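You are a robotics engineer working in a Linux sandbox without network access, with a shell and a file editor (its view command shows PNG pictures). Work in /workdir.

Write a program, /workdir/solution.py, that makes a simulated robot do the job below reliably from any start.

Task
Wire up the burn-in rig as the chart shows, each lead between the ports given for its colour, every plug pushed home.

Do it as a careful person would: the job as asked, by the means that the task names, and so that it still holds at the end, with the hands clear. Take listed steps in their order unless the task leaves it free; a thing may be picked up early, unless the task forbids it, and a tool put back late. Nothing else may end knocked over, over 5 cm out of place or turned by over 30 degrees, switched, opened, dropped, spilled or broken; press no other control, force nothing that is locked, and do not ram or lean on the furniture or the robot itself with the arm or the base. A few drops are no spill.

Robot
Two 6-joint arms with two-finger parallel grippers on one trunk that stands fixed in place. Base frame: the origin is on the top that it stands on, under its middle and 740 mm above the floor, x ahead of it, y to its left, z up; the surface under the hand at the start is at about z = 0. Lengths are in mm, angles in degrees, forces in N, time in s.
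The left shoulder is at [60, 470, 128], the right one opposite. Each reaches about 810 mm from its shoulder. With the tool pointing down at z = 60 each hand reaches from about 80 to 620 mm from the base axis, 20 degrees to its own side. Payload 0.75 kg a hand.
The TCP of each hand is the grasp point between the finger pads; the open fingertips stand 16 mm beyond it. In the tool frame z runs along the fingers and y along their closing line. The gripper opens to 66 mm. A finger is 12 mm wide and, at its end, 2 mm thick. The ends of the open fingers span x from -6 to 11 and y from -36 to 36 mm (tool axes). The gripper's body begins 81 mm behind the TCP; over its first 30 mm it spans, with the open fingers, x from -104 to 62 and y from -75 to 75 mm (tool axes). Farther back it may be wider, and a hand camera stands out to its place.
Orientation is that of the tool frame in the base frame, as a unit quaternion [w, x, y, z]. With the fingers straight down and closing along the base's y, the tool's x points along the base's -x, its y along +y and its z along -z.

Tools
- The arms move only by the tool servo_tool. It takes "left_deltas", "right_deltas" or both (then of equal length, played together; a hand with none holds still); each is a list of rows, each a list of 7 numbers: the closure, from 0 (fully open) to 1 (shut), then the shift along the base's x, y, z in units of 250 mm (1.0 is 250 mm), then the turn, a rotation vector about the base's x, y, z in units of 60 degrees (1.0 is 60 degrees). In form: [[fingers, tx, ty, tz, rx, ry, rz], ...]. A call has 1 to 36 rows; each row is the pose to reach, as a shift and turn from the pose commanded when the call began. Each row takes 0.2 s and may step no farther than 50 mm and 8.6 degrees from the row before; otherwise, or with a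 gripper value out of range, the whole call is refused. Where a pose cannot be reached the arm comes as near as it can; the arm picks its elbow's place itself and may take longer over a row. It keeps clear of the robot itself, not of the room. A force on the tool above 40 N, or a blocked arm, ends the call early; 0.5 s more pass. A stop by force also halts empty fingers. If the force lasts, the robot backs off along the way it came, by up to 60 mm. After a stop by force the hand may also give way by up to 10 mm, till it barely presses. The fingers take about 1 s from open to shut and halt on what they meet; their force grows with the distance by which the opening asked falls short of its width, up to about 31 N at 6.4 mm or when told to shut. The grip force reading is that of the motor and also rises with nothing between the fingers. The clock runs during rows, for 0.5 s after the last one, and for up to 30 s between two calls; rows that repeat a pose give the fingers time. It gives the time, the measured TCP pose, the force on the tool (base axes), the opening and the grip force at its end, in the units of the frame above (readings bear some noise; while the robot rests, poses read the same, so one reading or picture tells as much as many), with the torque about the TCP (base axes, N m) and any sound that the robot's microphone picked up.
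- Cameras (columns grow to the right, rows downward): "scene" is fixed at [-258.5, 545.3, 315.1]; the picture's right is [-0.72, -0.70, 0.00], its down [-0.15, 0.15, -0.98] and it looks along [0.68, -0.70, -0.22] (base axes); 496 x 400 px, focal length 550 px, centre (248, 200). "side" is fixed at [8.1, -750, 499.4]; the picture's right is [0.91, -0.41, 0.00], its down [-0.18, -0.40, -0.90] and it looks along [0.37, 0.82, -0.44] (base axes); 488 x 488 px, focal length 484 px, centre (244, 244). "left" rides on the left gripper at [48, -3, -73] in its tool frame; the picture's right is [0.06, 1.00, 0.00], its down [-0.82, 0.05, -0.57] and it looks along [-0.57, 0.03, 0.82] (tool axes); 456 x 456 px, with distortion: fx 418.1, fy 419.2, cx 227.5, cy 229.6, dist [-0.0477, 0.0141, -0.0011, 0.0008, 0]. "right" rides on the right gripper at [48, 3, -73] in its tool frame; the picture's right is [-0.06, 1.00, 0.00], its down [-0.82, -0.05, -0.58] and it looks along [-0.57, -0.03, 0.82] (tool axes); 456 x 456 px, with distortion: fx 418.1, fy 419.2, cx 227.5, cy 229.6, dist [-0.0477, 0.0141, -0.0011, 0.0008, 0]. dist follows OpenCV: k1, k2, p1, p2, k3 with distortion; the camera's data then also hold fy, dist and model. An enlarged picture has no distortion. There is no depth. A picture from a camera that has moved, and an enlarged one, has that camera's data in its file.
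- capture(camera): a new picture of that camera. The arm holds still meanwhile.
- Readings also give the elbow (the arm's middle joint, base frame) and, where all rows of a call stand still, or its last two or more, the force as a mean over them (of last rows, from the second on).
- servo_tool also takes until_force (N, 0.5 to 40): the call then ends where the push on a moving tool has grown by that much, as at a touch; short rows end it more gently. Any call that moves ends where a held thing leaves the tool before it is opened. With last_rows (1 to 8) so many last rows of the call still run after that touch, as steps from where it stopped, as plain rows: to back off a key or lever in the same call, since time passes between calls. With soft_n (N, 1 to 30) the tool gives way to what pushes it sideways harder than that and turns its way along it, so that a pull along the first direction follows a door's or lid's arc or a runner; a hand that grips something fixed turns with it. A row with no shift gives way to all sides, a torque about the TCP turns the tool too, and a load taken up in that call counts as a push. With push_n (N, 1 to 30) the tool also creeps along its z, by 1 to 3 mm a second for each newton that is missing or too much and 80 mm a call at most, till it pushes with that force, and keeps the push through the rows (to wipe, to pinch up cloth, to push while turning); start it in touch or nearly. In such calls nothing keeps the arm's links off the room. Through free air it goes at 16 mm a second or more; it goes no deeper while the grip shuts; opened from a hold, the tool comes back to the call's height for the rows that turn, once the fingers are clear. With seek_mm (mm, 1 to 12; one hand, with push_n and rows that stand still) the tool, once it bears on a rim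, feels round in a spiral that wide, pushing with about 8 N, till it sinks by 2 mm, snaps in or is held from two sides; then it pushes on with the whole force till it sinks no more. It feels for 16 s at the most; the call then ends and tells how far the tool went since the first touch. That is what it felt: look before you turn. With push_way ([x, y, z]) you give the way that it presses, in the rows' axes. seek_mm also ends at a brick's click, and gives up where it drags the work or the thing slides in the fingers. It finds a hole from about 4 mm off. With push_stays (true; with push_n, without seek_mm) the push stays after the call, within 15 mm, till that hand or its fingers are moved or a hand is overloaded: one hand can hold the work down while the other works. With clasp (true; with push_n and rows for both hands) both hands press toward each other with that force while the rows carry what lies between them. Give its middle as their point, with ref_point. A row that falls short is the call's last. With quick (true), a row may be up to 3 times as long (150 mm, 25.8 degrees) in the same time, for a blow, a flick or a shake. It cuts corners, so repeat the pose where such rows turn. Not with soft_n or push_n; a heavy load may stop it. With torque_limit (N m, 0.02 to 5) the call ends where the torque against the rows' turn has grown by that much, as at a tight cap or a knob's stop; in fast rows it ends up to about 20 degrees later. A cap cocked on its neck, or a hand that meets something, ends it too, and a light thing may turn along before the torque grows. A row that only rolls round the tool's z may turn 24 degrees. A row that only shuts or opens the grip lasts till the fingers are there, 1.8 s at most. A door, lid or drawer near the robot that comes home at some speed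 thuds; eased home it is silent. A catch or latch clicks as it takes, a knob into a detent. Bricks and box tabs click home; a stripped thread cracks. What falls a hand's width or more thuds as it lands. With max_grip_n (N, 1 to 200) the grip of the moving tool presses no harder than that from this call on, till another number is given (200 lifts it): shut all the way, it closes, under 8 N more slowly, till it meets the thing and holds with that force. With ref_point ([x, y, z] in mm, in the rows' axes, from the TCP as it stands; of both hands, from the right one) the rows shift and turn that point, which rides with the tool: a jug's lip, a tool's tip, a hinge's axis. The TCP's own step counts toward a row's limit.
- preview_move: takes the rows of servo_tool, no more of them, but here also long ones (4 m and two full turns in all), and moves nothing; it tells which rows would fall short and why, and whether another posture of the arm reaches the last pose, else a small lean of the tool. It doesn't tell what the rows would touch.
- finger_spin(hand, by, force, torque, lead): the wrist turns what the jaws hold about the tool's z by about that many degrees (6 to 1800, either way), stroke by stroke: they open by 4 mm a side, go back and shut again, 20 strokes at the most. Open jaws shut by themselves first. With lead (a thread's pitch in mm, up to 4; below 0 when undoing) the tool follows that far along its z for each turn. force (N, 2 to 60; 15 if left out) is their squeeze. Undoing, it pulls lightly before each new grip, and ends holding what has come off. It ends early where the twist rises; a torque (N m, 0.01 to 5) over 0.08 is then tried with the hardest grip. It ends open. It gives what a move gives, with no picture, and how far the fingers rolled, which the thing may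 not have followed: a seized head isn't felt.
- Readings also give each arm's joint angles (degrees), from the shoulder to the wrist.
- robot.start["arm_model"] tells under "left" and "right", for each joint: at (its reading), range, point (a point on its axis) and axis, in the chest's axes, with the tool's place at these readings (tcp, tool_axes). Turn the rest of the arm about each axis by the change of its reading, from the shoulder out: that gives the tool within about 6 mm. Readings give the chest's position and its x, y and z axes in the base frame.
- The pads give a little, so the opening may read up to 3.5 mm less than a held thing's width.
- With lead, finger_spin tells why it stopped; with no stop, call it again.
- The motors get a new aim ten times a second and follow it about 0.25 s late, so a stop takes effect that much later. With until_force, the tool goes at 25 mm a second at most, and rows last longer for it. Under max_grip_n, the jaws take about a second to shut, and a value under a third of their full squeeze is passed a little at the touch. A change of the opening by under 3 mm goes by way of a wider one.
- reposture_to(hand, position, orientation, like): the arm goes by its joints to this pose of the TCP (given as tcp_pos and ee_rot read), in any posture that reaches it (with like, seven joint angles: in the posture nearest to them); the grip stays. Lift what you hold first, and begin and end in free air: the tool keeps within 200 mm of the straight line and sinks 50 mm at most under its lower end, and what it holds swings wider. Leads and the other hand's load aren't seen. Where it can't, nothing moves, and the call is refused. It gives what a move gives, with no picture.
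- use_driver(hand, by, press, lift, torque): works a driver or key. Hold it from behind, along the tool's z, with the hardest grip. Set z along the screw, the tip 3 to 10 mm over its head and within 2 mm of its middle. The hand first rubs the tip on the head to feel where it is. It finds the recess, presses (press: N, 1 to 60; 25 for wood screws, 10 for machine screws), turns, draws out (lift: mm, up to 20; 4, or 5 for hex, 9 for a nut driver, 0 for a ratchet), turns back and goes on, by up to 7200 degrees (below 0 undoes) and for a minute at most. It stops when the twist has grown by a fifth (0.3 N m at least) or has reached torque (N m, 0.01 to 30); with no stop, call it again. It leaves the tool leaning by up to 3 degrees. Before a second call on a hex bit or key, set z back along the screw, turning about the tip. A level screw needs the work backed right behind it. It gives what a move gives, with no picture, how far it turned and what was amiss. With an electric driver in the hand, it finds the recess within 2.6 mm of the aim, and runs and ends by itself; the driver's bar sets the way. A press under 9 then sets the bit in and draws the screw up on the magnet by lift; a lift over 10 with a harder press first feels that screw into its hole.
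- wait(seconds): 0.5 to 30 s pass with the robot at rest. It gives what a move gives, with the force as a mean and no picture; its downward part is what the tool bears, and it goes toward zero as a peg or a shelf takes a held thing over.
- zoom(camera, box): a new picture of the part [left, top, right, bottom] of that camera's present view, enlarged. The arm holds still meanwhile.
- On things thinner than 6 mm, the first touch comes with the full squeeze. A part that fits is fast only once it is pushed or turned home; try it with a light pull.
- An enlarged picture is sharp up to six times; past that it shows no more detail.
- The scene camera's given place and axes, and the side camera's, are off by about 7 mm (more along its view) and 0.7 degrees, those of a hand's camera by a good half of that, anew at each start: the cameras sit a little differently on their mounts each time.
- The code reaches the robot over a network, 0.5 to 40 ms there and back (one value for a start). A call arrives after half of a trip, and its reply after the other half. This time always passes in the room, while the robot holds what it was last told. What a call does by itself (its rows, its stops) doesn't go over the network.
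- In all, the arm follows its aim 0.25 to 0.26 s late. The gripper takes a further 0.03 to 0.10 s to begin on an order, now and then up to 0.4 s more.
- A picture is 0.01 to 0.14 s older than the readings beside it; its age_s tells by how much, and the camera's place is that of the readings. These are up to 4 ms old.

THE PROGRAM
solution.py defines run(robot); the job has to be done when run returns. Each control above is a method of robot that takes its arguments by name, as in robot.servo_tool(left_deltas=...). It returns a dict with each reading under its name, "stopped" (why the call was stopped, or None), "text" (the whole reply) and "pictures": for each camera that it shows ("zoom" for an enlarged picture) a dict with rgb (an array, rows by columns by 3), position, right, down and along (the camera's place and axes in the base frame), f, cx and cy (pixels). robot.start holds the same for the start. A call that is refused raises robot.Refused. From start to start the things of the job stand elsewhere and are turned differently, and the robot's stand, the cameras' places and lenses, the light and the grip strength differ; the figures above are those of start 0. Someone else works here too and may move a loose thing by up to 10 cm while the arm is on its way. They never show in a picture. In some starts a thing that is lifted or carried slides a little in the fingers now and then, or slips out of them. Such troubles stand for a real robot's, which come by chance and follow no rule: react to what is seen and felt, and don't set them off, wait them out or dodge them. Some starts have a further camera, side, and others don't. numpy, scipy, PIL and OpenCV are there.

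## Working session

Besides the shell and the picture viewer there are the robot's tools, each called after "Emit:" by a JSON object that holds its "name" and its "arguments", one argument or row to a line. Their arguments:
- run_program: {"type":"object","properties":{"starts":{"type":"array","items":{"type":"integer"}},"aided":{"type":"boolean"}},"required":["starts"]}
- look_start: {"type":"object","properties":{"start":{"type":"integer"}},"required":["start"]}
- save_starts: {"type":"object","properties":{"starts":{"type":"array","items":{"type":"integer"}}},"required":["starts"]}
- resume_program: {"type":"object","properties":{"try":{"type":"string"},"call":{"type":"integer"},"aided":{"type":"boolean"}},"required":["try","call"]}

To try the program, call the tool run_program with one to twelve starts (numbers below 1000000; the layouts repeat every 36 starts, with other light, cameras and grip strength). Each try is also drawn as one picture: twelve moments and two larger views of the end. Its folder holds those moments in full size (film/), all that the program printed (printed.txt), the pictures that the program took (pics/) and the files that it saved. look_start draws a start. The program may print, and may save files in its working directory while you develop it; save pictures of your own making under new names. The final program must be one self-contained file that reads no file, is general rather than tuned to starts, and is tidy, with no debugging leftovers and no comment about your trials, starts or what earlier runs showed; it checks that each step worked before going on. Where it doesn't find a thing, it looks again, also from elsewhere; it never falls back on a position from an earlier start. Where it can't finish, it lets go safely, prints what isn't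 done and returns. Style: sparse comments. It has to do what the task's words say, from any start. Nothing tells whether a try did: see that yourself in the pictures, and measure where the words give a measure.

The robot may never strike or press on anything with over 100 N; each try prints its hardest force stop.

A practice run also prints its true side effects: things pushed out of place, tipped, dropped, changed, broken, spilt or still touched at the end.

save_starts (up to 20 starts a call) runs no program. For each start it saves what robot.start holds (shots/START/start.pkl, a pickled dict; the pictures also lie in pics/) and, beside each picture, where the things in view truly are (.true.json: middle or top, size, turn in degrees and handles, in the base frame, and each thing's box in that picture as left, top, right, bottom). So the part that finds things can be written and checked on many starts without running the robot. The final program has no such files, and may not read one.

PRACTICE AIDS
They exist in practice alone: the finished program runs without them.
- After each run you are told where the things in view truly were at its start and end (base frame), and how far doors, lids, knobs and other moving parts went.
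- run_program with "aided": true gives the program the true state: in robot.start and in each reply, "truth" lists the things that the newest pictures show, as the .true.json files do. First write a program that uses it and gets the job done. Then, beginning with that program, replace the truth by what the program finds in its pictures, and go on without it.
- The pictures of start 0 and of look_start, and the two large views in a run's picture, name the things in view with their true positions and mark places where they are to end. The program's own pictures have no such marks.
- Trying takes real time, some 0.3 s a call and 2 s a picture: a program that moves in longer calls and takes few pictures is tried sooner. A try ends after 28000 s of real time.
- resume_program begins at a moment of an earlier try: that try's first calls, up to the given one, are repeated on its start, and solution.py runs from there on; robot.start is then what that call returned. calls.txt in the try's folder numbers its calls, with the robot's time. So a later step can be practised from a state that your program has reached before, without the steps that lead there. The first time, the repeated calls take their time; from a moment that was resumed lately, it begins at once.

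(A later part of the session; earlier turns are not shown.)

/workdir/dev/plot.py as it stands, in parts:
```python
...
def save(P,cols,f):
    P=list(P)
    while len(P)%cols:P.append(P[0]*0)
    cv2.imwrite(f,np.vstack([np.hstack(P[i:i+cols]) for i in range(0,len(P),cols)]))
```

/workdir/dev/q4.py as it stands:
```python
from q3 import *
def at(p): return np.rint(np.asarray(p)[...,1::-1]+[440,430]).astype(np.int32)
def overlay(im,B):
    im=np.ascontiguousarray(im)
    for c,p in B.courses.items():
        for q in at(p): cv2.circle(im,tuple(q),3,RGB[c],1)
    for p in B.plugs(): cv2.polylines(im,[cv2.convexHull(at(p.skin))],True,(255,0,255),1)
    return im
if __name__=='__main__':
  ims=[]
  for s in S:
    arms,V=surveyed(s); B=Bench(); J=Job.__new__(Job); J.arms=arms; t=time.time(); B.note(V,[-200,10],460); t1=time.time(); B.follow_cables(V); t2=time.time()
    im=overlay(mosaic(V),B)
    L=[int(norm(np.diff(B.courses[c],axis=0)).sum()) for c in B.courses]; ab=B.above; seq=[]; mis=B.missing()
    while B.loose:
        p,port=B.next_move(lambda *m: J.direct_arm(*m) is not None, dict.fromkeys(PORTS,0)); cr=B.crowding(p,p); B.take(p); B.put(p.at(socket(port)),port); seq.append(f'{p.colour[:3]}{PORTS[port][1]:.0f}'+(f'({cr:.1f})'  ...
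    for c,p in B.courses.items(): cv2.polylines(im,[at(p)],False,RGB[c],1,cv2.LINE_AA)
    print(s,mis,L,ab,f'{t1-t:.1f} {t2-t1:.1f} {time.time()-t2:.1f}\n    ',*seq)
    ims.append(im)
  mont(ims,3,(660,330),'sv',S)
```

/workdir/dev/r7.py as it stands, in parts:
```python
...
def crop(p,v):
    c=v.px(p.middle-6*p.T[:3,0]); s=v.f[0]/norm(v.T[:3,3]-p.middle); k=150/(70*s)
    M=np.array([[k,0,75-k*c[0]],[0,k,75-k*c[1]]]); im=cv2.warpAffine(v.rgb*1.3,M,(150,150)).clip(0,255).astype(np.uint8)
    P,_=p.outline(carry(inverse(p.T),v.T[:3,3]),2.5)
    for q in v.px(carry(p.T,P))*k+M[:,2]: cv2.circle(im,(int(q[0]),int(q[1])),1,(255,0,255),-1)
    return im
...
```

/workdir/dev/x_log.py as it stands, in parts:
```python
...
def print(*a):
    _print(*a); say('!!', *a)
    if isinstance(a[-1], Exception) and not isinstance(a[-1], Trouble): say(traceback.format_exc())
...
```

Emit:
{"name": "run_program", "arguments": {
  "starts": [440328,922467,123721,878645,900642,245732,333735,841832,534880,399322,644056,61834]
}}

```text
start 440328: the program ran to its end; ended at 1306 s after 809 calls; force stops 0; side effects: none; picture: runs/037_start440328/film.png
truly, at the start (base frame, mm): black lead middle [301.0, 70.0, 2.0]; black plug middle [421.0, 77.0, 6.0], turned -98.0 degrees; black plug middle [415.0, 31.0, 6.0], turned -98.0 degrees; red lead middle [288.0, -140.0, 2.0]; red plug middle [408.0, -130.0, 5.0], turned -92.0 degrees; red plug middle [405.0, -176.0, 5.0], turned -97.0 degrees; yellow lead middle [315.0, 208.0, 2.0]; yellow plug middle [430.0, 178.0, 5.0], turned -116.0 degrees; yellow plug middle [410.0, 136.0, 5.0], turned -116.0 degrees; blue lead middle [212.0, -241.0, 4.0]; blue plug middle [322.0, -189.0, 5.0], turned -75.0 degrees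; blue plug middle [331.0, -232.0, 5.0], turned -77.0 degrees; green lead middle [234.0, -83.0, 3.0]; green plug middle [336.0, -18.0, 5.0], turned -66.0 degrees; green plug middle [354.0, -60.0, 5.0], turned -70.0 degrees; white lead middle [225.0, -239.0, 4.0]
truly, at the end (base frame, mm): black lead middle [344.0, 144.0, 12.0]; black plug middle [461.0, 170.0, 25.0], turned -90.0 degrees; black plug middle [461.0, 111.0, 24.0], turned -90.0 degrees; red lead middle [348.0, -15.0, 12.0]; red plug middle [459.0, 69.0, 24.0], turned -89.0 degrees; red plug middle [460.0, -67.0, 24.0], turned -90.0 degrees; yellow lead middle [355.0, -53.0, 11.0]; yellow plug middle [459.0, 27.0, 24.0], turned -90.0 degrees; yellow plug middle [460.0, -159.0, 24.0], turned -90.0 degrees; blue lead middle [363.0, -153.0, 14.0]; blue plug middle [459.0, -15.0, 24.0], turned -90.0 degrees; blue plug middle [460.0, -254.0, 24.0], turned -90.0 degrees; green lead middle [354.0, -199.0, 10.0]; green plug middle [463.0, -109.0, 24.0], turned -90.0 degrees; green plug middle [463.0, -296.0, 24.0], turned -90.0 degrees; white lead middle [361.0, -228.0, 13.0]
Trying again: the right arm was stopped: stopped in row 6 (right hand): the held thing left the tool; the commanded pose is now the measured one

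start 922467: the program ran to its end; ended at 4024 s after 2475 calls; force stops 0; side effects: none; picture: runs/037_start922467/film.png
truly, at the start (base frame, mm): black lead middle [252.0, 173.0, 4.0]; black plug middle [369.0, 133.0, 6.0], turned -122.0 degrees; black plug middle [341.0, 99.0, 6.0], turned -113.0 degrees; red lead middle [309.0, -59.0, 2.0]; red plug middle [428.0, -79.0, 5.0], turned -111.0 degrees; red plug middle [413.0, -122.0, 5.0], turned -111.0 degrees; yellow lead middle [299.0, 182.0, 4.0]; yellow plug middle [401.0, 241.0, 5.0], turned -76.0 degrees; yellow plug middle [419.0, 197.0, 5.0], turned -71.0 degrees; blue lead middle [226.0, -209.0, 2.0]; blue plug middle [328.0, -146.0, 5.0], turned -69.0 degrees; blue plug middle [346.0, -188.0, 5.0], turned -69.0 degrees; green lead middle [254.0, 44.0, 2.0]; green plug middle [371.0, 11.0, 5.0], turned -117.0 degrees; green plug middle [350.0, -31.0, 5.0], turned -117.0 degrees; white lead middle [268.0, -317.0, 2.0]
truly, at the end (base frame, mm): black lead middle [405.0, 106.0, 13.0]; black plug middle [460.0, 219.0, 24.0], turned -86.0 degrees; black plug middle [462.0, -29.0, 6.0], turned -170.0 degrees; red lead middle [310.0, 92.0, 13.0]; red plug middle [459.0, 119.0, 23.0], turned -90.0 degrees; red plug middle [375.0, 39.0, 7.0], turned 82.0 degrees; yellow lead middle [398.0, 37.0, 18.0]; yellow plug middle [459.0, 77.0, 24.0], turned -90.0 degrees; yellow plug middle [460.0, -108.0, 24.0], turned -95.0 degrees; blue lead middle [362.0, -100.0, 13.0]; blue plug middle [459.0, 35.0, 24.0], turned -89.0 degrees; blue plug middle [460.0, -204.0, 24.0], turned -90.0 degrees; green lead middle [357.0, -138.0, 10.0]; green plug middle [463.0, -59.0, 24.0], turned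 -90.0 degrees; green plug middle [464.0, -246.0, 24.0], turned -90.0 degrees; white lead middle [345.0, -218.0, 11.0]
Trying again: the right arm fell short
Not done: no plug in HUB DC, no plug in DOCK A IN

start 123721: the program ran to its end; ended at 2070 s after 1285 calls; force stops 0; side effects: none; picture: runs/037_start123721/film.png
truly, at the start (base frame, mm): black lead middle [253.0, -6.0, 4.0]; black plug middle [356.0, 67.0, 6.0], turned -69.0 degrees; black plug middle [363.0, 17.0, 6.0], turned -59.0 degrees; red lead middle [292.0, -158.0, 3.0]; red plug middle [406.0, -114.0, 5.0], turned -81.0 degrees; red plug middle [413.0, -159.0, 5.0], turned -84.0 degrees; yellow lead middle [262.0, 166.0, 2.0]; yellow plug middle [380.0, 170.0, 5.0], turned -99.0 degrees; yellow plug middle [374.0, 124.0, 5.0], turned -99.0 degrees; blue lead middle [280.0, -180.0, 4.0]; blue plug middle [395.0, -219.0, 5.0], turned -119.0 degrees; blue plug middle [372.0, -257.0, 5.0], turned -112.0 degrees; green lead middle [277.0, -31.0, 2.0]; green plug middle [399.0, -30.0, 5.0], turned -97.0 degrees; green plug middle [390.0, -75.0, 5.0], turned -105.0 degrees; white lead middle [284.0, -393.0, 2.0]
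truly, at the end (base frame, mm): black lead middle [353.0, 107.0, 13.0]; black plug middle [461.0, 170.0, 24.0], turned -90.0 degrees; black plug middle [461.0, 111.0, 24.0], turned -90.0 degrees; red lead middle [350.0, -7.0, 13.0]; red plug middle [459.0, 69.0, 24.0], turned -90.0 degrees; red plug middle [460.0, -67.0, 24.0], turned -90.0 degrees; yellow lead middle [352.0, -74.0, 13.0]; yellow plug middle [459.0, 27.0, 24.0], turned -90.0 degrees; yellow plug middle [460.0, -159.0, 24.0], turned -90.0 degrees; blue lead middle [365.0, -141.0, 12.0]; blue plug middle [459.0, -15.0, 23.0], turned -89.0 degrees; blue plug middle [460.0, -254.0, 24.0], turned -90.0 degrees; green lead middle [366.0, -178.0, 13.0]; green plug middle [463.0, -109.0, 24.0], turned -90.0 degrees; green plug middle [463.0, -296.0, 24.0], turned -90.0 degrees; white lead middle [345.0, -268.0, 11.0]
Trying again: the fingers closed to 5.0 mm on the green plug
Trying again: the fingers closed to 1.8 mm on the green plug
Trying again: the fingers closed to 3.2 mm on the green plug
Trying again: the fingers closed to 3.2 mm on the green plug
Trying again: the fingers closed to 3.2 mm on the green plug
Trying again: the fingers closed to 3.2 mm on the green plug

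start 878645: the program ran to its end; ended at 1621 s after 961 calls; force stops 0; side effects: none; picture: runs/037_start878645/film.png
truly, at the start (base frame, mm): black lead middle [279.0, 99.0, 3.0]; black plug middle [396.0, 51.0, 6.0], turned -117.0 degrees; black plug middle [352.0, 9.0, 6.0], turned -127.0 degrees; red lead middle [234.0, -205.0, 3.0]; red plug middle [350.0, -168.0, 5.0], turned -86.0 degrees; red plug middle [354.0, -216.0, 5.0], turned -85.0 degrees; yellow lead middle [306.0, 120.0, 4.0]; yellow plug middle [416.0, 169.0, 5.0], turned -76.0 degrees; yellow plug middle [423.0, 123.0, 5.0], turned -75.0 degrees; blue lead middle [300.0, -239.0, 2.0]; blue plug middle [420.0, -252.0, 5.0], turned -107.0 degrees; blue plug middle [407.0, -296.0, 5.0], turned -107.0 degrees; green lead middle [294.0, -61.0, 2.0]; green plug middle [415.0, -78.0, 5.0], turned -109.0 degrees; green plug middle [401.0, -122.0, 5.0], turned -109.0 degrees; white lead middle [178.0, -337.0, 2.0]
truly, at the end (base frame, mm): black lead middle [362.0, 54.0, 11.0]; black plug middle [461.0, 120.0, 24.0], turned -90.0 degrees; black plug middle [461.0, 61.0, 24.0], turned -89.0 degrees; red lead middle [377.0, -101.0, 14.0]; red plug middle [459.0, 19.0, 24.0], turned -90.0 degrees; red plug middle [460.0, -118.0, 24.0], turned -87.0 degrees; yellow lead middle [369.0, -83.0, 16.0]; yellow plug middle [459.0, -23.0, 24.0], turned -91.0 degrees; yellow plug middle [460.0, -209.0, 24.0], turned -90.0 degrees; blue lead middle [359.0, -187.0, 11.0]; blue plug middle [459.0, -65.0, 24.0], turned -90.0 degrees; blue plug middle [460.0, -304.0, 24.0], turned -90.0 degrees; green lead middle [379.0, -209.0, 13.0]; green plug middle [463.0, -159.0, 24.0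], turned -90.0 degrees; green plug middle [463.0, -346.0, 24.0], turned -91.0 degrees; white lead middle [345.0, -317.0, 11.0]
Trying again: the fingers closed to 3.1 mm on the blue plug

start 900642: the program ran to its end; ended at 1980 s after 1164 calls; force stops 0; side effects: none; picture: runs/037_start900642/film.png
truly, at the start (base frame, mm): black lead middle [248.0, 103.0, 3.0]; black plug middle [366.0, 125.0, 6.0], turned -90.0 degrees; black plug middle [366.0, 76.0, 6.0], turned -91.0 degrees; red lead middle [261.0, -54.0, 2.0]; red plug middle [381.0, -45.0, 5.0], turned -97.0 degrees; red plug middle [376.0, -91.0, 5.0], turned -97.0 degrees; yellow lead middle [249.0, 155.0, 3.0]; yellow plug middle [353.0, 217.0, 5.0], turned -70.0 degrees; yellow plug middle [359.0, 183.0, 5.0], turned -59.0 degrees; blue lead middle [280.0, -143.0, 2.0]; blue plug middle [398.0, -167.0, 5.0], turned -112.0 degrees; blue plug middle [381.0, -210.0, 5.0], turned -112.0 degrees; green lead middle [308.0, 122.0, 3.0]; green plug middle [418.0, 162.0, 5.0], turned -83.0 degrees; green plug middle [434.0, 122.0, 5.0], turned -83.0 degrees; white lead middle [264.0, -212.0, 2.0]
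truly, at the end (base frame, mm): black lead middle [374.0, 141.0, 13.0]; black plug middle [460.0, 161.0, 24.0], turned -88.0 degrees; black plug middle [460.0, 220.0, 24.0], turned -89.0 degrees; red lead middle [354.0, 25.0, 11.0]; red plug middle [459.0, 119.0, 24.0], turned -89.0 degrees; red plug middle [460.0, -17.0, 25.0], turned -90.0 degrees; yellow lead middle [383.0, 27.0, 15.0]; yellow plug middle [459.0, 77.0, 25.0], turned -90.0 degrees; yellow plug middle [460.0, -108.0, 24.0], turned -94.0 degrees; blue lead middle [376.0, -55.0, 10.0]; blue plug middle [459.0, 35.0, 24.0], turned -91.0 degrees; blue plug middle [460.0, -203.0, 24.0], turned -91.0 degrees; green lead middle [365.0, -122.0, 16.0]; green plug middle [463.0, -59.0, 24.0], turned -90.0 degrees; green plug middle [464.0, -246.0, 24.0], turned -90.0 degrees; white lead middle [345.0, -220.0, 10.0]
Trying again: the fingers closed to 2.2 mm on the black plug

start 245732: the program ran to its end; ended at 1410 s after 862 calls; force stops 0; side effects: none; picture: runs/037_start245732/film.png
truly, at the start (base frame, mm): black lead middle [282.0, 82.0, 3.0]; black plug middle [401.0, 73.0, 6.0], turned -102.0 degrees; black plug middle [390.0, 28.0, 6.0], turned -106.0 degrees; red lead middle [293.0, -118.0, 2.0]; red plug middle [413.0, -114.0, 5.0], turned -99.0 degrees; red plug middle [407.0, -159.0, 5.0], turned -99.0 degrees; yellow lead middle [315.0, 139.0, 3.0]; yellow plug middle [432.0, 166.0, 5.0], turned -88.0 degrees; yellow plug middle [432.0, 120.0, 5.0], turned -89.0 degrees; blue lead middle [183.0, -178.0, 2.0]; blue plug middle [303.0, -191.0, 5.0], turned -107.0 degrees; blue plug middle [290.0, -236.0, 5.0], turned -107.0 degrees; green lead middle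 [246.0, -34.0, 2.0]; green plug middle [366.0, -15.0, 5.0], turned -92.0 degrees; green plug middle [365.0, -61.0, 5.0], turned -92.0 degrees; white lead middle [166.0, -264.0, 2.0]
truly, at the end (base frame, mm): black lead middle [350.0, 127.0, 10.0]; black plug middle [461.0, 111.0, 24.0], turned -90.0 degrees; black plug middle [461.0, 170.0, 24.0], turned -90.0 degrees; red lead middle [357.0, -36.0, 11.0]; red plug middle [459.0, 69.0, 24.0], turned -88.0 degrees; red plug middle [460.0, -67.0, 24.0], turned -90.0 degrees; yellow lead middle [352.0, -66.0, 12.0]; yellow plug middle [459.0, 27.0, 24.0], turned -90.0 degrees; yellow plug middle [460.0, -159.0, 24.0], turned -90.0 degrees; blue lead middle [366.0, -151.0, 12.0]; blue plug middle [459.0, -15.0, 24.0], turned -89.0 degrees; blue plug middle [460.0, -254.0, 24.0], turned -90.0 degrees; green lead middle [358.0, -184.0, 11.0]; green plug middle [463.0, -109.0, 24.0], turned -90.0 degrees; green plug middle [464.0, -296.0, 24.0], turned -90.0 degrees; white lead middle [345.0, -267.0, 11.0]

start 333735: the program ran to its end; ended at 1150 s after 720 calls; force stops 0; side effects: none; picture: runs/037_start333735/film.png
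truly, at the start (base frame, mm): black lead middle [258.0, 75.0, 2.0]; black plug middle [367.0, 127.0, 6.0], turned -76.0 degrees; black plug middle [378.0, 82.0, 6.0], turned -76.0 degrees; red lead middle [316.0, -79.0, 2.0]; red plug middle [435.0, -63.0, 5.0], turned -93.0 degrees; red plug middle [433.0, -109.0, 5.0], turned -94.0 degrees; yellow lead middle [236.0, 237.0, 2.0]; yellow plug middle [353.0, 223.0, 5.0], turned -108.0 degrees; yellow plug middle [340.0, 179.0, 5.0], turned -108.0 degrees; blue lead middle [225.0, -205.0, 3.0]; blue plug middle [326.0, -138.0, 5.0], turned -68.0 degrees; blue plug middle [342.0, -180.0, 5.0], turned -73.0 degrees; green lead middle [279.0, 1.0, 2.0]; green plug middle [396.0, 37.0, 5.0], turned -83.0 degrees; green plug middle [401.0, -9.0, 5.0], turned -83.0 degrees; white lead middle [239.0, -262.0, 3.0]
truly, at the end (base frame, mm): black lead middle [343.0, 195.0, 12.0]; black plug middle [460.0, 220.0, 24.0], turned -90.0 degrees; black plug middle [461.0, 161.0, 24.0], turned -90.0 degrees; red lead middle [364.0, 11.0, 11.0]; red plug middle [459.0, 119.0, 24.0], turned -90.0 degrees; red plug middle [460.0, -17.0, 24.0], turned -90.0 degrees; yellow lead middle [352.0, -15.0, 13.0]; yellow plug middle [459.0, 77.0, 24.0], turned -90.0 degrees; yellow plug middle [460.0, -109.0, 24.0], turned -90.0 degrees; blue lead middle [362.0, -75.0, 11.0]; blue plug middle [459.0, 36.0, 24.0], turned -92.0 degrees; blue plug middle [460.0, -204.0, 24.0], turned -90.0 degrees; green lead middle [364.0, -128.0, 11.0]; green plug middle [463.0, -59.0, 24.0], turned -90.0 degrees; green plug middle [464.0, -246.0, 24.0], turned -90.0 degrees; white lead middle [346.0, -219.0, 9.0]

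start 841832: the program ran to its end; ended at 1524 s after 931 calls; force stops 0; side effects: none; picture: runs/037_start841832/film.png
truly, at the start (base frame, mm): black lead middle [304.0, 40.0, 2.0]; black plug middle [420.0, 72.0, 6.0], turned -84.0 degrees; black plug middle [423.0, 27.0, 6.0], turned -86.0 degrees; red lead middle [238.0, -130.0, 3.0]; red plug middle [354.0, -102.0, 5.0], turned -85.0 degrees; red plug middle [359.0, -148.0, 5.0], turned -87.0 degrees; yellow lead middle [266.0, 87.0, 3.0]; yellow plug middle [351.0, 155.0, 5.0], turned -64.0 degrees; yellow plug middle [382.0, 135.0, 5.0], turned -64.0 degrees; blue lead middle [177.0, -165.0, 3.0]; blue plug middle [293.0, -191.0, 5.0], turned -116.0 degrees; blue plug middle [278.0, -236.0, 5.0], turned -117.0 degrees; green lead middle [291.0, -91.0, 7.0]; green plug middle [405.0, -56.0, 5.0], turned -81.0 degrees; green plug middle [412.0, -102.0, 5.0], turned -81.0 degrees; white lead middle [228.0, -251.0, 2.0]
truly, at the end (base frame, mm): black lead middle [343.0, 138.0, 12.0]; black plug middle [460.0, 170.0, 24.0], turned -90.0 degrees; black plug middle [461.0, 111.0, 24.0], turned -90.0 degrees; red lead middle [367.0, -46.0, 13.0]; red plug middle [459.0, 69.0, 24.0], turned -90.0 degrees; red plug middle [460.0, -68.0, 24.0], turned -87.0 degrees; yellow lead middle [353.0, -61.0, 13.0]; yellow plug middle [459.0, 27.0, 24.0], turned -90.0 degrees; yellow plug middle [460.0, -159.0, 24.0], turned -90.0 degrees; blue lead middle [361.0, -124.0, 11.0]; blue plug middle [460.0, -15.0, 24.0], turned -90.0 degrees; blue plug middle [460.0, -254.0, 24.0], turned -90.0 degrees; green lead middle [358.0, -191.0, 15.0]; green plug middle [464.0, -109.0, 24.0], turned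 -90.0 degrees; green plug middle [464.0, -296.0, 24.0], turned -90.0 degrees; white lead middle [345.0, -268.0, 11.0]

start 534880: the program ran to its end; ended at 1214 s after 735 calls; force stops 0; side effects: none; picture: runs/037_start534880/film.png
truly, at the start (base frame, mm): black lead middle [267.0, 151.0, 6.0]; black plug middle [366.0, 91.0, 6.0], turned -128.0 degrees; black plug middle [338.0, 55.0, 6.0], turned -128.0 degrees; red lead middle [252.0, -96.0, 2.0]; red plug middle [373.0, -89.0, 5.0], turned -91.0 degrees; red plug middle [367.0, -133.0, 5.0], turned -96.0 degrees; yellow lead middle [189.0, 124.0, 2.0]; yellow plug middle [292.0, 182.0, 5.0], turned -72.0 degrees; yellow plug middle [308.0, 139.0, 5.0], turned -72.0 degrees; blue lead middle [187.0, -218.0, 2.0]; blue plug middle [302.0, -183.0, 5.0], turned -84.0 degrees; blue plug middle [308.0, -229.0, 5.0], turned -84.0 degrees; green lead middle [185.0, -70.0, 3.0]; green plug middle [291.0, -6.0, 5.0], turned -70.0 degrees; green plug middle [301.0, -42.0, 5.0], turned -67.0 degrees; white lead middle [126.0, -307.0, 2.0]
truly, at the end (base frame, mm): black lead middle [308.0, 100.0, 16.0]; black plug middle [411.0, 170.0, 24.0], turned -89.0 degrees; black plug middle [411.0, 111.0, 24.0], turned -89.0 degrees; red lead middle [300.0, -23.0, 10.0]; red plug middle [409.0, 69.0, 24.0], turned -89.0 degrees; red plug middle [410.0, -67.0, 24.0], turned -90.0 degrees; yellow lead middle [311.0, -40.0, 13.0]; yellow plug middle [409.0, 27.0, 24.0], turned -90.0 degrees; yellow plug middle [410.0, -159.0, 24.0], turned -90.0 degrees; blue lead middle [310.0, -140.0, 12.0]; blue plug middle [409.0, -15.0, 24.0], turned -90.0 degrees; blue plug middle [410.0, -254.0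, 24.0], turned -90.0 degrees; green lead middle [314.0, -172.0, 12.0]; green plug middle [414.0, -109.0, 24.0], turned -90.0 degrees; green plug middle [414.0, -296.0, 24.0], turned -91.0 degrees; white lead middle [295.0, -270.0, 12.0]

start 399322: the program ran to its end; ended at 1163 s after 738 calls; force stops 0; side effects: none; picture: runs/037_start399322/film.png
truly, at the start (base frame, mm): black lead middle [290.0, 99.0, 2.0]; black plug middle [410.0, 101.0, 6.0], turned -100.0 degrees; black plug middle [402.0, 56.0, 6.0], turned -100.0 degrees; red lead middle [254.0, -144.0, 3.0]; red plug middle [368.0, -101.0, 5.0], turned -81.0 degrees; red plug middle [375.0, -147.0, 5.0], turned -80.0 degrees; yellow lead middle [320.0, 216.0, 2.0]; yellow plug middle [437.0, 232.0, 5.0], turned -93.0 degrees; yellow plug middle [435.0, 186.0, 5.0], turned -93.0 degrees; blue lead middle [310.0, -186.0, 2.0]; blue plug middle [431.0, -191.0, 5.0], turned -98.0 degrees; blue plug middle [421.0, -235.0, 5.0], turned -104.0 degrees; green lead middle [225.0, 32.0, 2.0]; green plug middle [345.0, 9.0, 5.0], turned -112.0 degrees; green plug middle [328.0, -34.0, 5.0], turned -112.0 degrees; white lead middle [250.0, -330.0, 2.0]
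truly, at the end (base frame, mm): black lead middle [344.0, 136.0, 11.0]; black plug middle [461.0, 170.0, 24.0], turned -90.0 degrees; black plug middle [461.0, 111.0, 24.0], turned -90.0 degrees; red lead middle [356.0, -32.0, 12.0]; red plug middle [459.0, 69.0, 24.0], turned -90.0 degrees; red plug middle [460.0, -67.0, 24.0], turned -90.0 degrees; yellow lead middle [352.0, -66.0, 14.0]; yellow plug middle [459.0, 27.0, 24.0], turned -90.0 degrees; yellow plug middle [460.0, -159.0, 24.0], turned -90.0 degrees; blue lead middle [359.0, -135.0, 11.0]; blue plug middle [459.0, -15.0, 24.0], turned -90.0 degrees; blue plug middle [460.0, -254.0, 24.0], turned -90.0 degrees; green lead middle [392.0, -173.0, 18.0]; green plug middle [463.0, -109.0, 24.0], turned -90.0 degrees; green plug middle [463.0, -296.0, 24.0], turned -90.0 degrees; white lead middle [345.0, -267.0, 11.0]

start 644056: the program ran to its end; ended at 1582 s after 982 calls; force stops 0; side effects: none; picture: runs/037_start644056/film.png
truly, at the start (base frame, mm): black lead middle [360.0, 115.0, 2.0]; black plug middle [429.0, 207.0, 6.0], turned -88.0 degrees; black plug middle [431.0, 161.0, 6.0], turned -88.0 degrees; red lead middle [229.0, -165.0, 2.0]; red plug middle [344.0, -128.0, 5.0], turned -83.0 degrees; red plug middle [351.0, -174.0, 5.0], turned -83.0 degrees; yellow lead middle [232.0, 173.0, 2.0]; yellow plug middle [351.0, 168.0, 5.0], turned -104.0 degrees; yellow plug middle [341.0, 123.0, 5.0], turned -104.0 degrees; blue lead middle [239.0, -263.0, 2.0]; blue plug middle [355.0, -230.0, 5.0], turned -85.0 degrees; blue plug middle [359.0, -276.0, 5.0], turned -85.0 degrees; green lead middle [329.0, 27.0, 3.0]; green plug middle [418.0, 84.0, 5.0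], turned -122.0 degrees; green plug middle [394.0, 45.0, 5.0], turned -122.0 degrees; white lead middle [291.0, -301.0, 3.0]
truly, at the end (base frame, mm): black lead middle [383.0, 77.0, 12.0]; black plug middle [461.0, 170.0, 24.0], turned -90.0 degrees; black plug middle [461.0, 111.0, 24.0], turned -90.0 degrees; red lead middle [346.0, -5.0, 9.0]; red plug middle [459.0, 69.0, 24.0], turned -90.0 degrees; red plug middle [460.0, -67.0, 24.0], turned -90.0 degrees; yellow lead middle [362.0, -95.0, 13.0]; yellow plug middle [459.0, 27.0, 24.0], turned -89.0 degrees; yellow plug middle [460.0, -160.0, 24.0], turned -86.0 degrees; blue lead middle [360.0, -140.0, 10.0]; blue plug middle [459.0, -15.0, 24.0], turned -90.0 degrees; blue plug middle [460.0, -254.0, 24.0], turned -90.0 degrees; green lead middle [375.0, -198.0, 16.0]; green plug middle [463.0, -296.0, 24.0], turned -91.0 degrees; green plug middle [463.0, -109.0, 24.0], turned -90.0 degrees; white lead middle [349.0, -287.0, 10.0]
Trying again: the fingers closed to 2.6 mm on the green plug

start 61834: the program ran to its end; ended at 1021 s after 637 calls; force stops 0; side effects: none; picture: runs/037_start61834/film.png
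truly, at the start (base frame, mm): black lead middle [287.0, 70.0, 2.0]; black plug middle [388.0, 134.0, 6.0], turned -66.0 degrees; black plug middle [405.0, 91.0, 6.0], turned -70.0 degrees; red lead middle [275.0, -47.0, 3.0]; red plug middle [391.0, -68.0, 5.0], turned -109.0 degrees; red plug middle [380.0, -112.0, 5.0], turned -112.0 degrees; yellow lead middle [240.0, 283.0, 2.0]; yellow plug middle [356.0, 261.0, 5.0], turned -112.0 degrees; yellow plug middle [340.0, 218.0, 5.0], turned -112.0 degrees; blue lead middle [229.0, -191.0, 2.0]; blue plug middle [348.0, -172.0, 5.0], turned -92.0 degrees; blue plug middle [347.0, -218.0, 5.0], turned -92.0 degrees; green lead middle [257.0, 21.0, 4.0]; green plug middle [380.0, 32.0, 5.0], turned -95.0 degrees; green plug middle [372.0, -12.0, 5.0], turned -93.0 degrees; white lead middle [246.0, -269.0, 2.0]
truly, at the end (base frame, mm): black lead middle [344.0, 195.0, 11.0]; black plug middle [461.0, 220.0, 24.0], turned -90.0 degrees; black plug middle [461.0, 161.0, 24.0], turned -90.0 degrees; red lead middle [356.0, 18.0, 13.0]; red plug middle [459.0, 119.0, 24.0], turned -89.0 degrees; red plug middle [460.0, -17.0, 24.0], turned -90.0 degrees; yellow lead middle [352.0, -18.0, 12.0]; yellow plug middle [459.0, 77.0, 24.0], turned -90.0 degrees; yellow plug middle [460.0, -109.0, 24.0], turned -90.0 degrees; blue lead middle [367.0, -96.0, 12.0]; blue plug middle [459.0, 35.0, 24.0], turned -90.0 degrees; blue plug middle [460.0, -204.0, 24.0], turned -90.0 degrees; green lead middle [356.0, -136.0, 11.0]; green plug middle [463.0, -59.0, 24.0], turned -90.0 degrees; green plug middle [463.0, -246.0, 24.0], turned -90.0 degrees; white lead middle [345.0, -221.0, 11.0]
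```

```bash
cd /workdir; ls runs/037_start922467; ls runs/037_start922467/pics | wc -l; ls runs/037_start922467/film; cat runs/037_start922467/printed.txt; head -5 runs/037_start922467/calls.txt; grep -n -i "snap\|pop\|thud\|stopped" runs/037_start922467/calls.txt | cut -c1-200 | head -40; for d in runs/037_*; do echo $d $(stat -c %y $d/calls.txt | cut -c12-19) $(stat -c %y $(ls $d/pics/*|head -1) | cut -c12-19); done
```

```text
calls.txt
film
film.png
pics
printed.txt
solution.py
1626
00_0s.png
01_72s.png
02_191s.png
03_391s.png
04_755s.png
05_1038s.png
06_1281s.png
07_1761s.png
08_2401s.png
09_2957s.png
10_3453s.png
11_4024s.png
Trying again: the right arm fell short
Not done: no plug in HUB DC, no plug in DOCK A IN
1 4.7 s servo_tool
2 6.9 s servo_tool
3 6.9 s capture
4 9.2 s servo_tool
5 9.2 s capture
runs/037_start123721 00:00:00 00:00:00
runs/037_start245732 00:00:00 00:00:00
runs/037_start333735 00:00:00 00:00:00
runs/037_start399322 00:00:00 00:00:00
runs/037_start440328 00:00:00 00:00:00
runs/037_start534880 00:00:00 00:00:00
runs/037_start61834 00:00:00 00:00:00
runs/037_start644056 00:00:00 00:00:00
runs/037_start841832 00:00:00 00:00:00
runs/037_start878645 00:00:00 00:00:00
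runs/037_start900642 00:00:00 00:00:00
runs/037_start922467 00:00:00 00:00:00
```

View /workdir/runs/037_start922467/film.png

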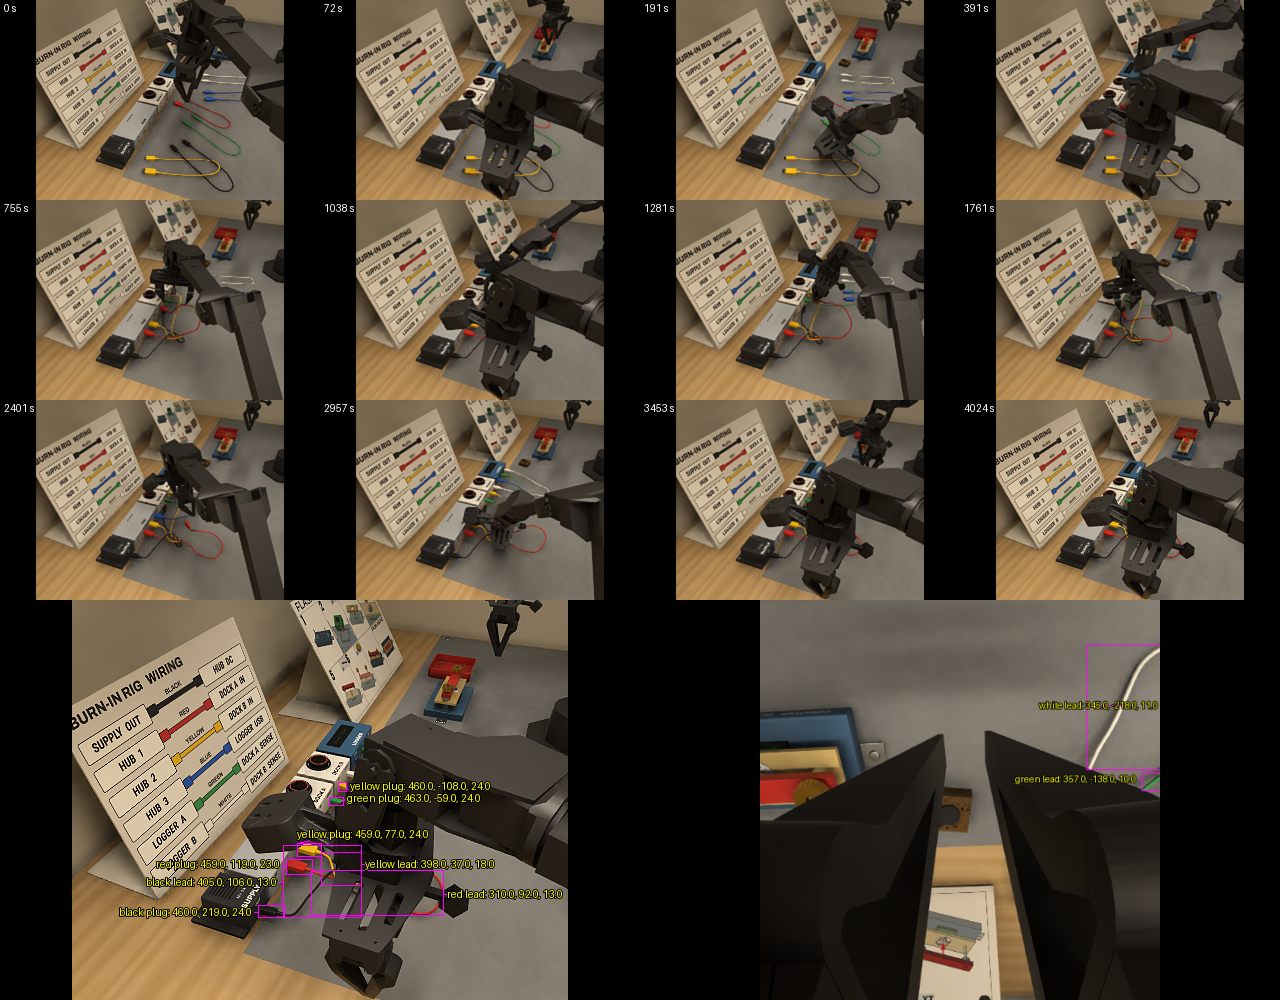

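```bash
cd /workdir && ls runs/037_start922467/pics | sed -n '1,10p;$p'; cat dev/mont.py | head -40; cat dev/x_log.py; cat dev/x_res.py; cat dev/x_open.py; cat dev/sm.py
```

```text
000_left.json
000_left.png
000_right.json
000_right.png
000_scene.json
000_scene.png
000_side.json
000_side.png
004_left.json
004_left.png
998_right.png
import sys,pickle,numpy as np,cv2
def load(s): return pickle.load(open(f'/workdir/shots/{s}/start.pkl','rb'))
rows=[]
for s in map(int,sys.argv[2:]):
    d=load(s);r=[]
    for c in ['left','right','scene','side']:
        if c in d['pictures']:
            im=d['pictures'][c]['rgb']
            if c in('left','right'): im=im[::-1,::-1]
            im=cv2.resize(np.ascontiguousarray(im),(int(im.shape[1]*456/im.shape[0]),456))
        else: im=np.zeros((456,456,3),np.uint8)
        r.append(im)
    rows.append(np.hstack(r))
w=max(r.shape[1] for r in rows)
rows=[np.pad(r,((0,0),(0,w-r.shape[1]),(0,0))) for r in rows]
cv2.imwrite(sys.argv[1],np.vstack(rows)[:,:,::-1])
import pickle, time, traceback
np.set_printoptions(linewidth=200, suppress=True, precision=1)
_N = [0]; _T0 = time.time(); _CLK = [0]; _JOB = []
def keep(tag, view=None, **kw):
    if view is not None:
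        kw.update({k: view.__dict__[k] for k in ('size', 'f', 'c', 'dist', 'T', 'hand', 'q', 'reported')}, rgb=view.rgb.astype(np.uint8))
    with open('log.pkl', 'ab') as f: pickle.dump(dict(tag=tag, **kw), f)
def say(*a):
    with open('say.txt', 'a') as f: _print(f'[{_CLK[0]:.0f}s v{_N[0] - 1}]', *a, file=f)
_print = print
def print(*a):
    _print(*a); say('!!', *a)
    if isinstance(a[-1], Exception) and not isinstance(a[-1], Trouble): say(traceback.format_exc())
def show(p): return f"{p.colour} {p.kind} {p.middle.round(1).tolist()} y{p.yaw:.0f} r{np.degrees(np.arctan2(p.T[2,1],p.T[2,2])):.0f} p{np.degrees(np.arcsin(p.T[2,0])):.0f} m{p.match:.2f} f{p.fill:.2f}"
def brief(p): return f"{p.colour[:3]}{p.kind[-1]}({p.middle[0]:.0f},{p.middle[1]:.0f},{p.yaw:.0f}{',EDGE' * bool(p.on_edge)}{f',m{p.score:.2f}' * bool(p.score < .65)})"
def gshow(g): return g and f"tilt {g.tilt} yaw {g.yaw:.0f} cant {g.cant:.0f} low {g.low:.1f} gap {g.gap:.1f} run {g.run} back {g.back} cost {g.cost:.1f} harm {g.harm:.1f}{' BOOT' * (not g.firm)}"
def dump(ps): return [(p.colour, p.kind, p.T) for p in ps]
def hook(cls, name, before=None, after=None):
    f = getattr(cls, name)
    def g(self, *a, **k):
        if before: before(self, *a, **k)
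        try: r = f(self, *a, **k)
        except Unseen:
            if name in ('inspect', 'confirm'): say('!! unseen in', name)
            raise
        if after: after(self, r, *a, **k)
        return r
    setattr(cls, name, g)
def _look(self, v, *a, **k):
    v.n = _N[0]; keep('view', v, n=_N[0], gap=self.gap, side=self.side, seated=dump(_JOB[0].bench.seated.values())); _N[0] += 1
hook(Job, '__init__', after=lambda s, r, *a: _JOB.append(s))
hook(Arm, 'look', after=_look)
def _sent(self, r, *a, **k):
    _CLK[0] = self.reply['clock']; self.force = np.array(self.reply[self.side + '_ft_force'])
    extra = [t for t in self.reply['text'].split('\n') if t and not t.startswith(('left', 'right', 'chest', 'clock', 'truth'))]
    if extra or self.reply['stopped']: say('  text', self.reply['stopped'], extra)
    if norm(self.force) > 30: say('  force', self.force)
    if time.time() - _T0 > 1200: raise SystemExit('too long')
hook(Arm, 'send', after=_sent)
hook(Arm, 'find_fingers', after=lambda s, r, *a: r or say('!! fingers', r))
hook(Arm, 'grip', after=lambda s, r, gap, **k: gap > 16 or say('  grip', round(gap, 1), s.gap, s.reply[s.side + '_grip_force'], 'low', carry(s.hand, [TIP_BACK, 0, TIP_Z])[2].round(1)))
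_H = [None, None]
hook(Arm, 'press', after=lambda s, r, T, F: say('  press', norm(F), _H[0] and between(socket(_H[1]), s.hand @ _H[0].T), s.force))
def _arms(s): keep('arms', arms=[{k: v for k, v in a.__dict__.items() if k not in ('robot', 'reply')} for a in s.arms])
hook(Job, 'begin', after=lambda s, r: (say('begin', s.arms[0].x[:3]), _arms(s)))
def _surv(s, r, *a):
    say('survey', *map(brief, s.bench.loose), *(['!! missing', s.bench.missing()] if s.bench.missing() else []))
    say('  under', *[f'{a[:3]}<{b[:3]}:{n:.0f}/{c}' for (a, b), (n, c) in s.bench.under.items() if c and (s.bench.open_ports(a) or s.bench.open_ports(b))])
    keep('survey', n=_N[0] - 1, views=[v.n for v in r], loose=dump(s.bench.loose), seated=dict(zip(s.bench.seated, dump(s.bench.seated.values()))), courses=s.bench.courses, under=s.bench.under, tries=s.tries)
hook(Job, 'survey', after=_surv)
hook(Clutter, '__init__', after=lambda s, r, views, *a: setattr(s, 'views', views))
def _inspected(s, r, arm, plug):
    plug, c = r
    say('  seen', arm.side, show(plug))
    keep('clutter', n=_N[0] - 1, views=[v.n for v in c.views], points=c.points, colours=c.colours, plugs=dump(c.plugs), target=c.plugs.index(plug))
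hook(Job, 'inspect', after=_inspected)
hook(Job, 'confirm')
hook(Job, 'plan', after=lambda s, r: say('PLAN', brief(r[0]), r[1], {id(None): '', id(s.PARKS): 'park', id(s.RELAYS): 'relay'}[id(r[2])], f'outlook {min(s.bench.layout().outlook.values()):.1f} real {time.time() - _T0:.0f}'))
hook(Job, 'straddle', before=lambda s, arm, plug, g: say('  pick', gshow(g)))
hook(Job, 'descend', after=lambda s, r, arm, T, *a: say('  down' if r else '  !! blocked', T[:3, 3], between(T, arm.hand), arm.force))
def _inh0(s, arm, held): _H[0] = held; held.was = held.T
def _inh(s, r, arm, held):
    d = between(np.eye(4), inverse(held.was) @ held.T)
    say('  in hand', d, '!! unsure' * (r is None), '!! slid' * bool(norm(d[:3]) > 3))
    keep('inhand', n=_N[0] - 1, colour=held.colour, kind=held.kind, before=held.was, after=held.T)
hook(Job, 'in_hand', before=_inh0, after=_inh)
def _pin(s, arm, held, port): _H[:] = held, port
_A = [0]
hook(Arm, 'arrive', after=lambda *a: _A.append(norm(a[0].force)))
hook(Job, 'push', before=lambda *a: _A.clear(), after=lambda s, r, *a: say('  aims', len(_A), np.array(_A), '!! push failed' * (not r)))
hook(Job, 'plug_in', before=_pin, after=lambda s, r, arm, held, port: say('  SEATED' if r else '  !! NOT SEATED', port, len(s.bench.seated) + r))
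hook(Bench, 'move', after=lambda s, r, plug, goal: goal.port or say('  LAY', brief(goal)))
hook(Job, 'nudge', before=lambda s, arm, plug, *a: say('  NUDGE'))
hook(Job, 'check', before=lambda s, p: say('check', len(p)), after=lambda s, r, *a: say('checked', r))
def _cp(s, arm, port, views): _H[0] = None; keep('check', n=_N[0] - 1, port=port, views=[v.n for v in views])
hook(Job, 'check_port', before=_cp, after=lambda s, r, arm, port, v: r or say('  !! port', port, 'kept' if port in s.bench.seated else 'EMPTY'))
hook(Job, 'press_in', before=lambda s, arm, port, p, v: say('  PRESS', port, p.T[0, 3].round(1), show(p)))
_ce = chart_entries
def chart_entries(view):
    E = list(_ce(view))
    say('chart', *[f'{c[:3]}:{list(PORTS)[s.argmax()]}:{s.max():.2f}/{s.max() - np.sort(s)[-2]:.2f}' + ' !! WRONG' * (list(PORTS)[s.argmax()] not in KNOWN[c]) for c, s in E]); keep('chart', n=view.n)
    return E
_rc = Job.read_chart
def _read(s):
    _rc(s)
    say('CHART ok' if CHART == KNOWN else f'!! CHART {CHART}')
Job.read_chart = _read
_run = run
def run(robot):
    try: _run(robot)
    except SystemExit: say('!! too long')
    except BaseException:
        say('!!', traceback.format_exc()); raise
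    say('END real', round(time.time() - _T0))

_MODEL = {'left': {'at': [52.91, 25.01, 0.0, 48.51, 0.06, 107.28, 52.83], 'range': [[-175.0, 175.0], [-104.0, 70.0], [0.0, 0.0], [2.0, 178.0], [-175.0, 175.0], [-105.0, 126.0], [-175.0, 175.0]], 'point': [[60.0, 470.0, -48.0], [60.0, 470.0, 0.0], [60.0, 470.0, 0.0], [169.0, 325.8, 246.7], [284.7, 172.8, 303.5], [342.5, 96.3, 331.9], [341.6, 97.4, 227.1]], 'axis': [[0.0, 0.0, -1.0], [0.7977, 0.6031, 0.0], [0.0, 0.0, 0.0], [0.7977, 0.6031, 0.0], [-0.5783, 0.7649, -0.2838], [0.7978, 0.6029, -0.001], [0.0092, -0.0105, 0.9999]], 'slides': [False, False, False, False, False, False, False], 'tcp': [340.8, 98.4, 132.1], 'tool_axes': [[-1.0, 0.0009, 0.0084], [0.001, 0.9999, 0.0105], [-0.0084, 0.0105, -0.9999]]}, 'right': {'at': [50.59, 10.85, 0.0, 67.92, -0.02, 101.87, 50.47], 'range': [[-175.0, 175.0], [-104.0, 70.0], [0.0, 0.0], [2.0, 178.0], [-175.0, 175.0], [-105.0, 126.0], [-175.0, 175.0]], 'point': [[60.0, -470.0, -48.0], [60.0, -470.0, 0.0], [60.0, -470.0, 0.0], [133.0, -381.2, 283.5], [257.5, -229.6, 322.4], [319.8, -153.8, 341.9], [319.1, -154.8, 237.1]], 'axis': [[0.0, 0.0, 1.0], [-0.7726, 0.6349, 0.0], [0.0, 0.0, 0.0], [-0.7726, 0.6349, 0.0], [0.6227, 0.7578, 0.1946], [-0.7726, 0.6349, -0.0004], [-0.0069, -0.009, -0.9999]], 'slides': [False, False, False, False, False, False, False], 'tcp': [318.5, -155.6, 142.1], 'tool_axes': [[-1.0, -0.0011, 0.0062], [-0.0012, 1.0, -0.009], [-0.0061, -0.009, -0.9999]]}}
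_run2 = run
_rc2 = Job.read_chart
def _read2(s):
    _rc2(s); s.bench.seated = {p: seated_in(p) for p in PORTS if p not in _OPEN}
Job.read_chart = _read2
def run(robot):
    _print(list(robot.start))
    robot.start.setdefault('arm_model', _MODEL)
    robot.start['pictures'] = {side: robot.capture(camera=side)['pictures'][side] for side in ('left', 'right')}
    _run2(robot)
_OPEN = ['LOGGER USB']
"""sm.py RUN [n...]: mosaics of the surveys"""
from q4 import *
def surveys(run):
    A=load(run); L={e['n']:e for e in A if e['tag']=='view'}
    return L,{e['n']:e for e in A if e['tag']=='survey'},A
def bench_of(e):
    B=Bench(); B.loose=[Plug(*p) for p in e['loose']]; B.seated={k:seated_in(k) for k in e['seated']}; B.courses=dict(e['courses']); B.under=e.get('under',B.under); return B
def pic(L,e,over=True):
    im=np.ascontiguousarray(mosaic([opened(L[n]) for n in e['views']],4))
    if over:
        for p in bench_of(e).loose: cv2.polylines(im,[cv2.convexHull(at(p.skin))],True,(255,0,255),1)
    return im[70:,110:-90][::-1,::-1]
if __name__=='__main__':
    ims=[];lab=[]
    for a in sys.argv[1:]:
        run,*ns=a.split(':'); L,S_,_=surveys(run)
        for n in (map(int,ns[0].split(',')) if ns else S_):
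            ims.append(pic(L,S_[n])); lab.append(f'{run[9:]} v{n}')
    mont(ims,3,(630,342),'sv',lab)
```

```bash
cd /workdir && python3 - <<'E'
from PIL import Image
import glob
fs=sorted(glob.glob('runs/037_start922467/film/*.png'))
ims=[Image.open(f) for f in fs]
print(ims[0].size)
sel=[0,3,4,6,7,8]
W,H=ims[0].size
M=Image.new('RGB',(3*560,2*560))
for k,i in enumerate(sel):
    M.paste(ims[i].crop((110,110,400,400)).resize((560,560),Image.LANCZOS),((k%3)*560,(k//3)*560))
M.save('v/f.png')
E
```

```text
(640, 400)
```

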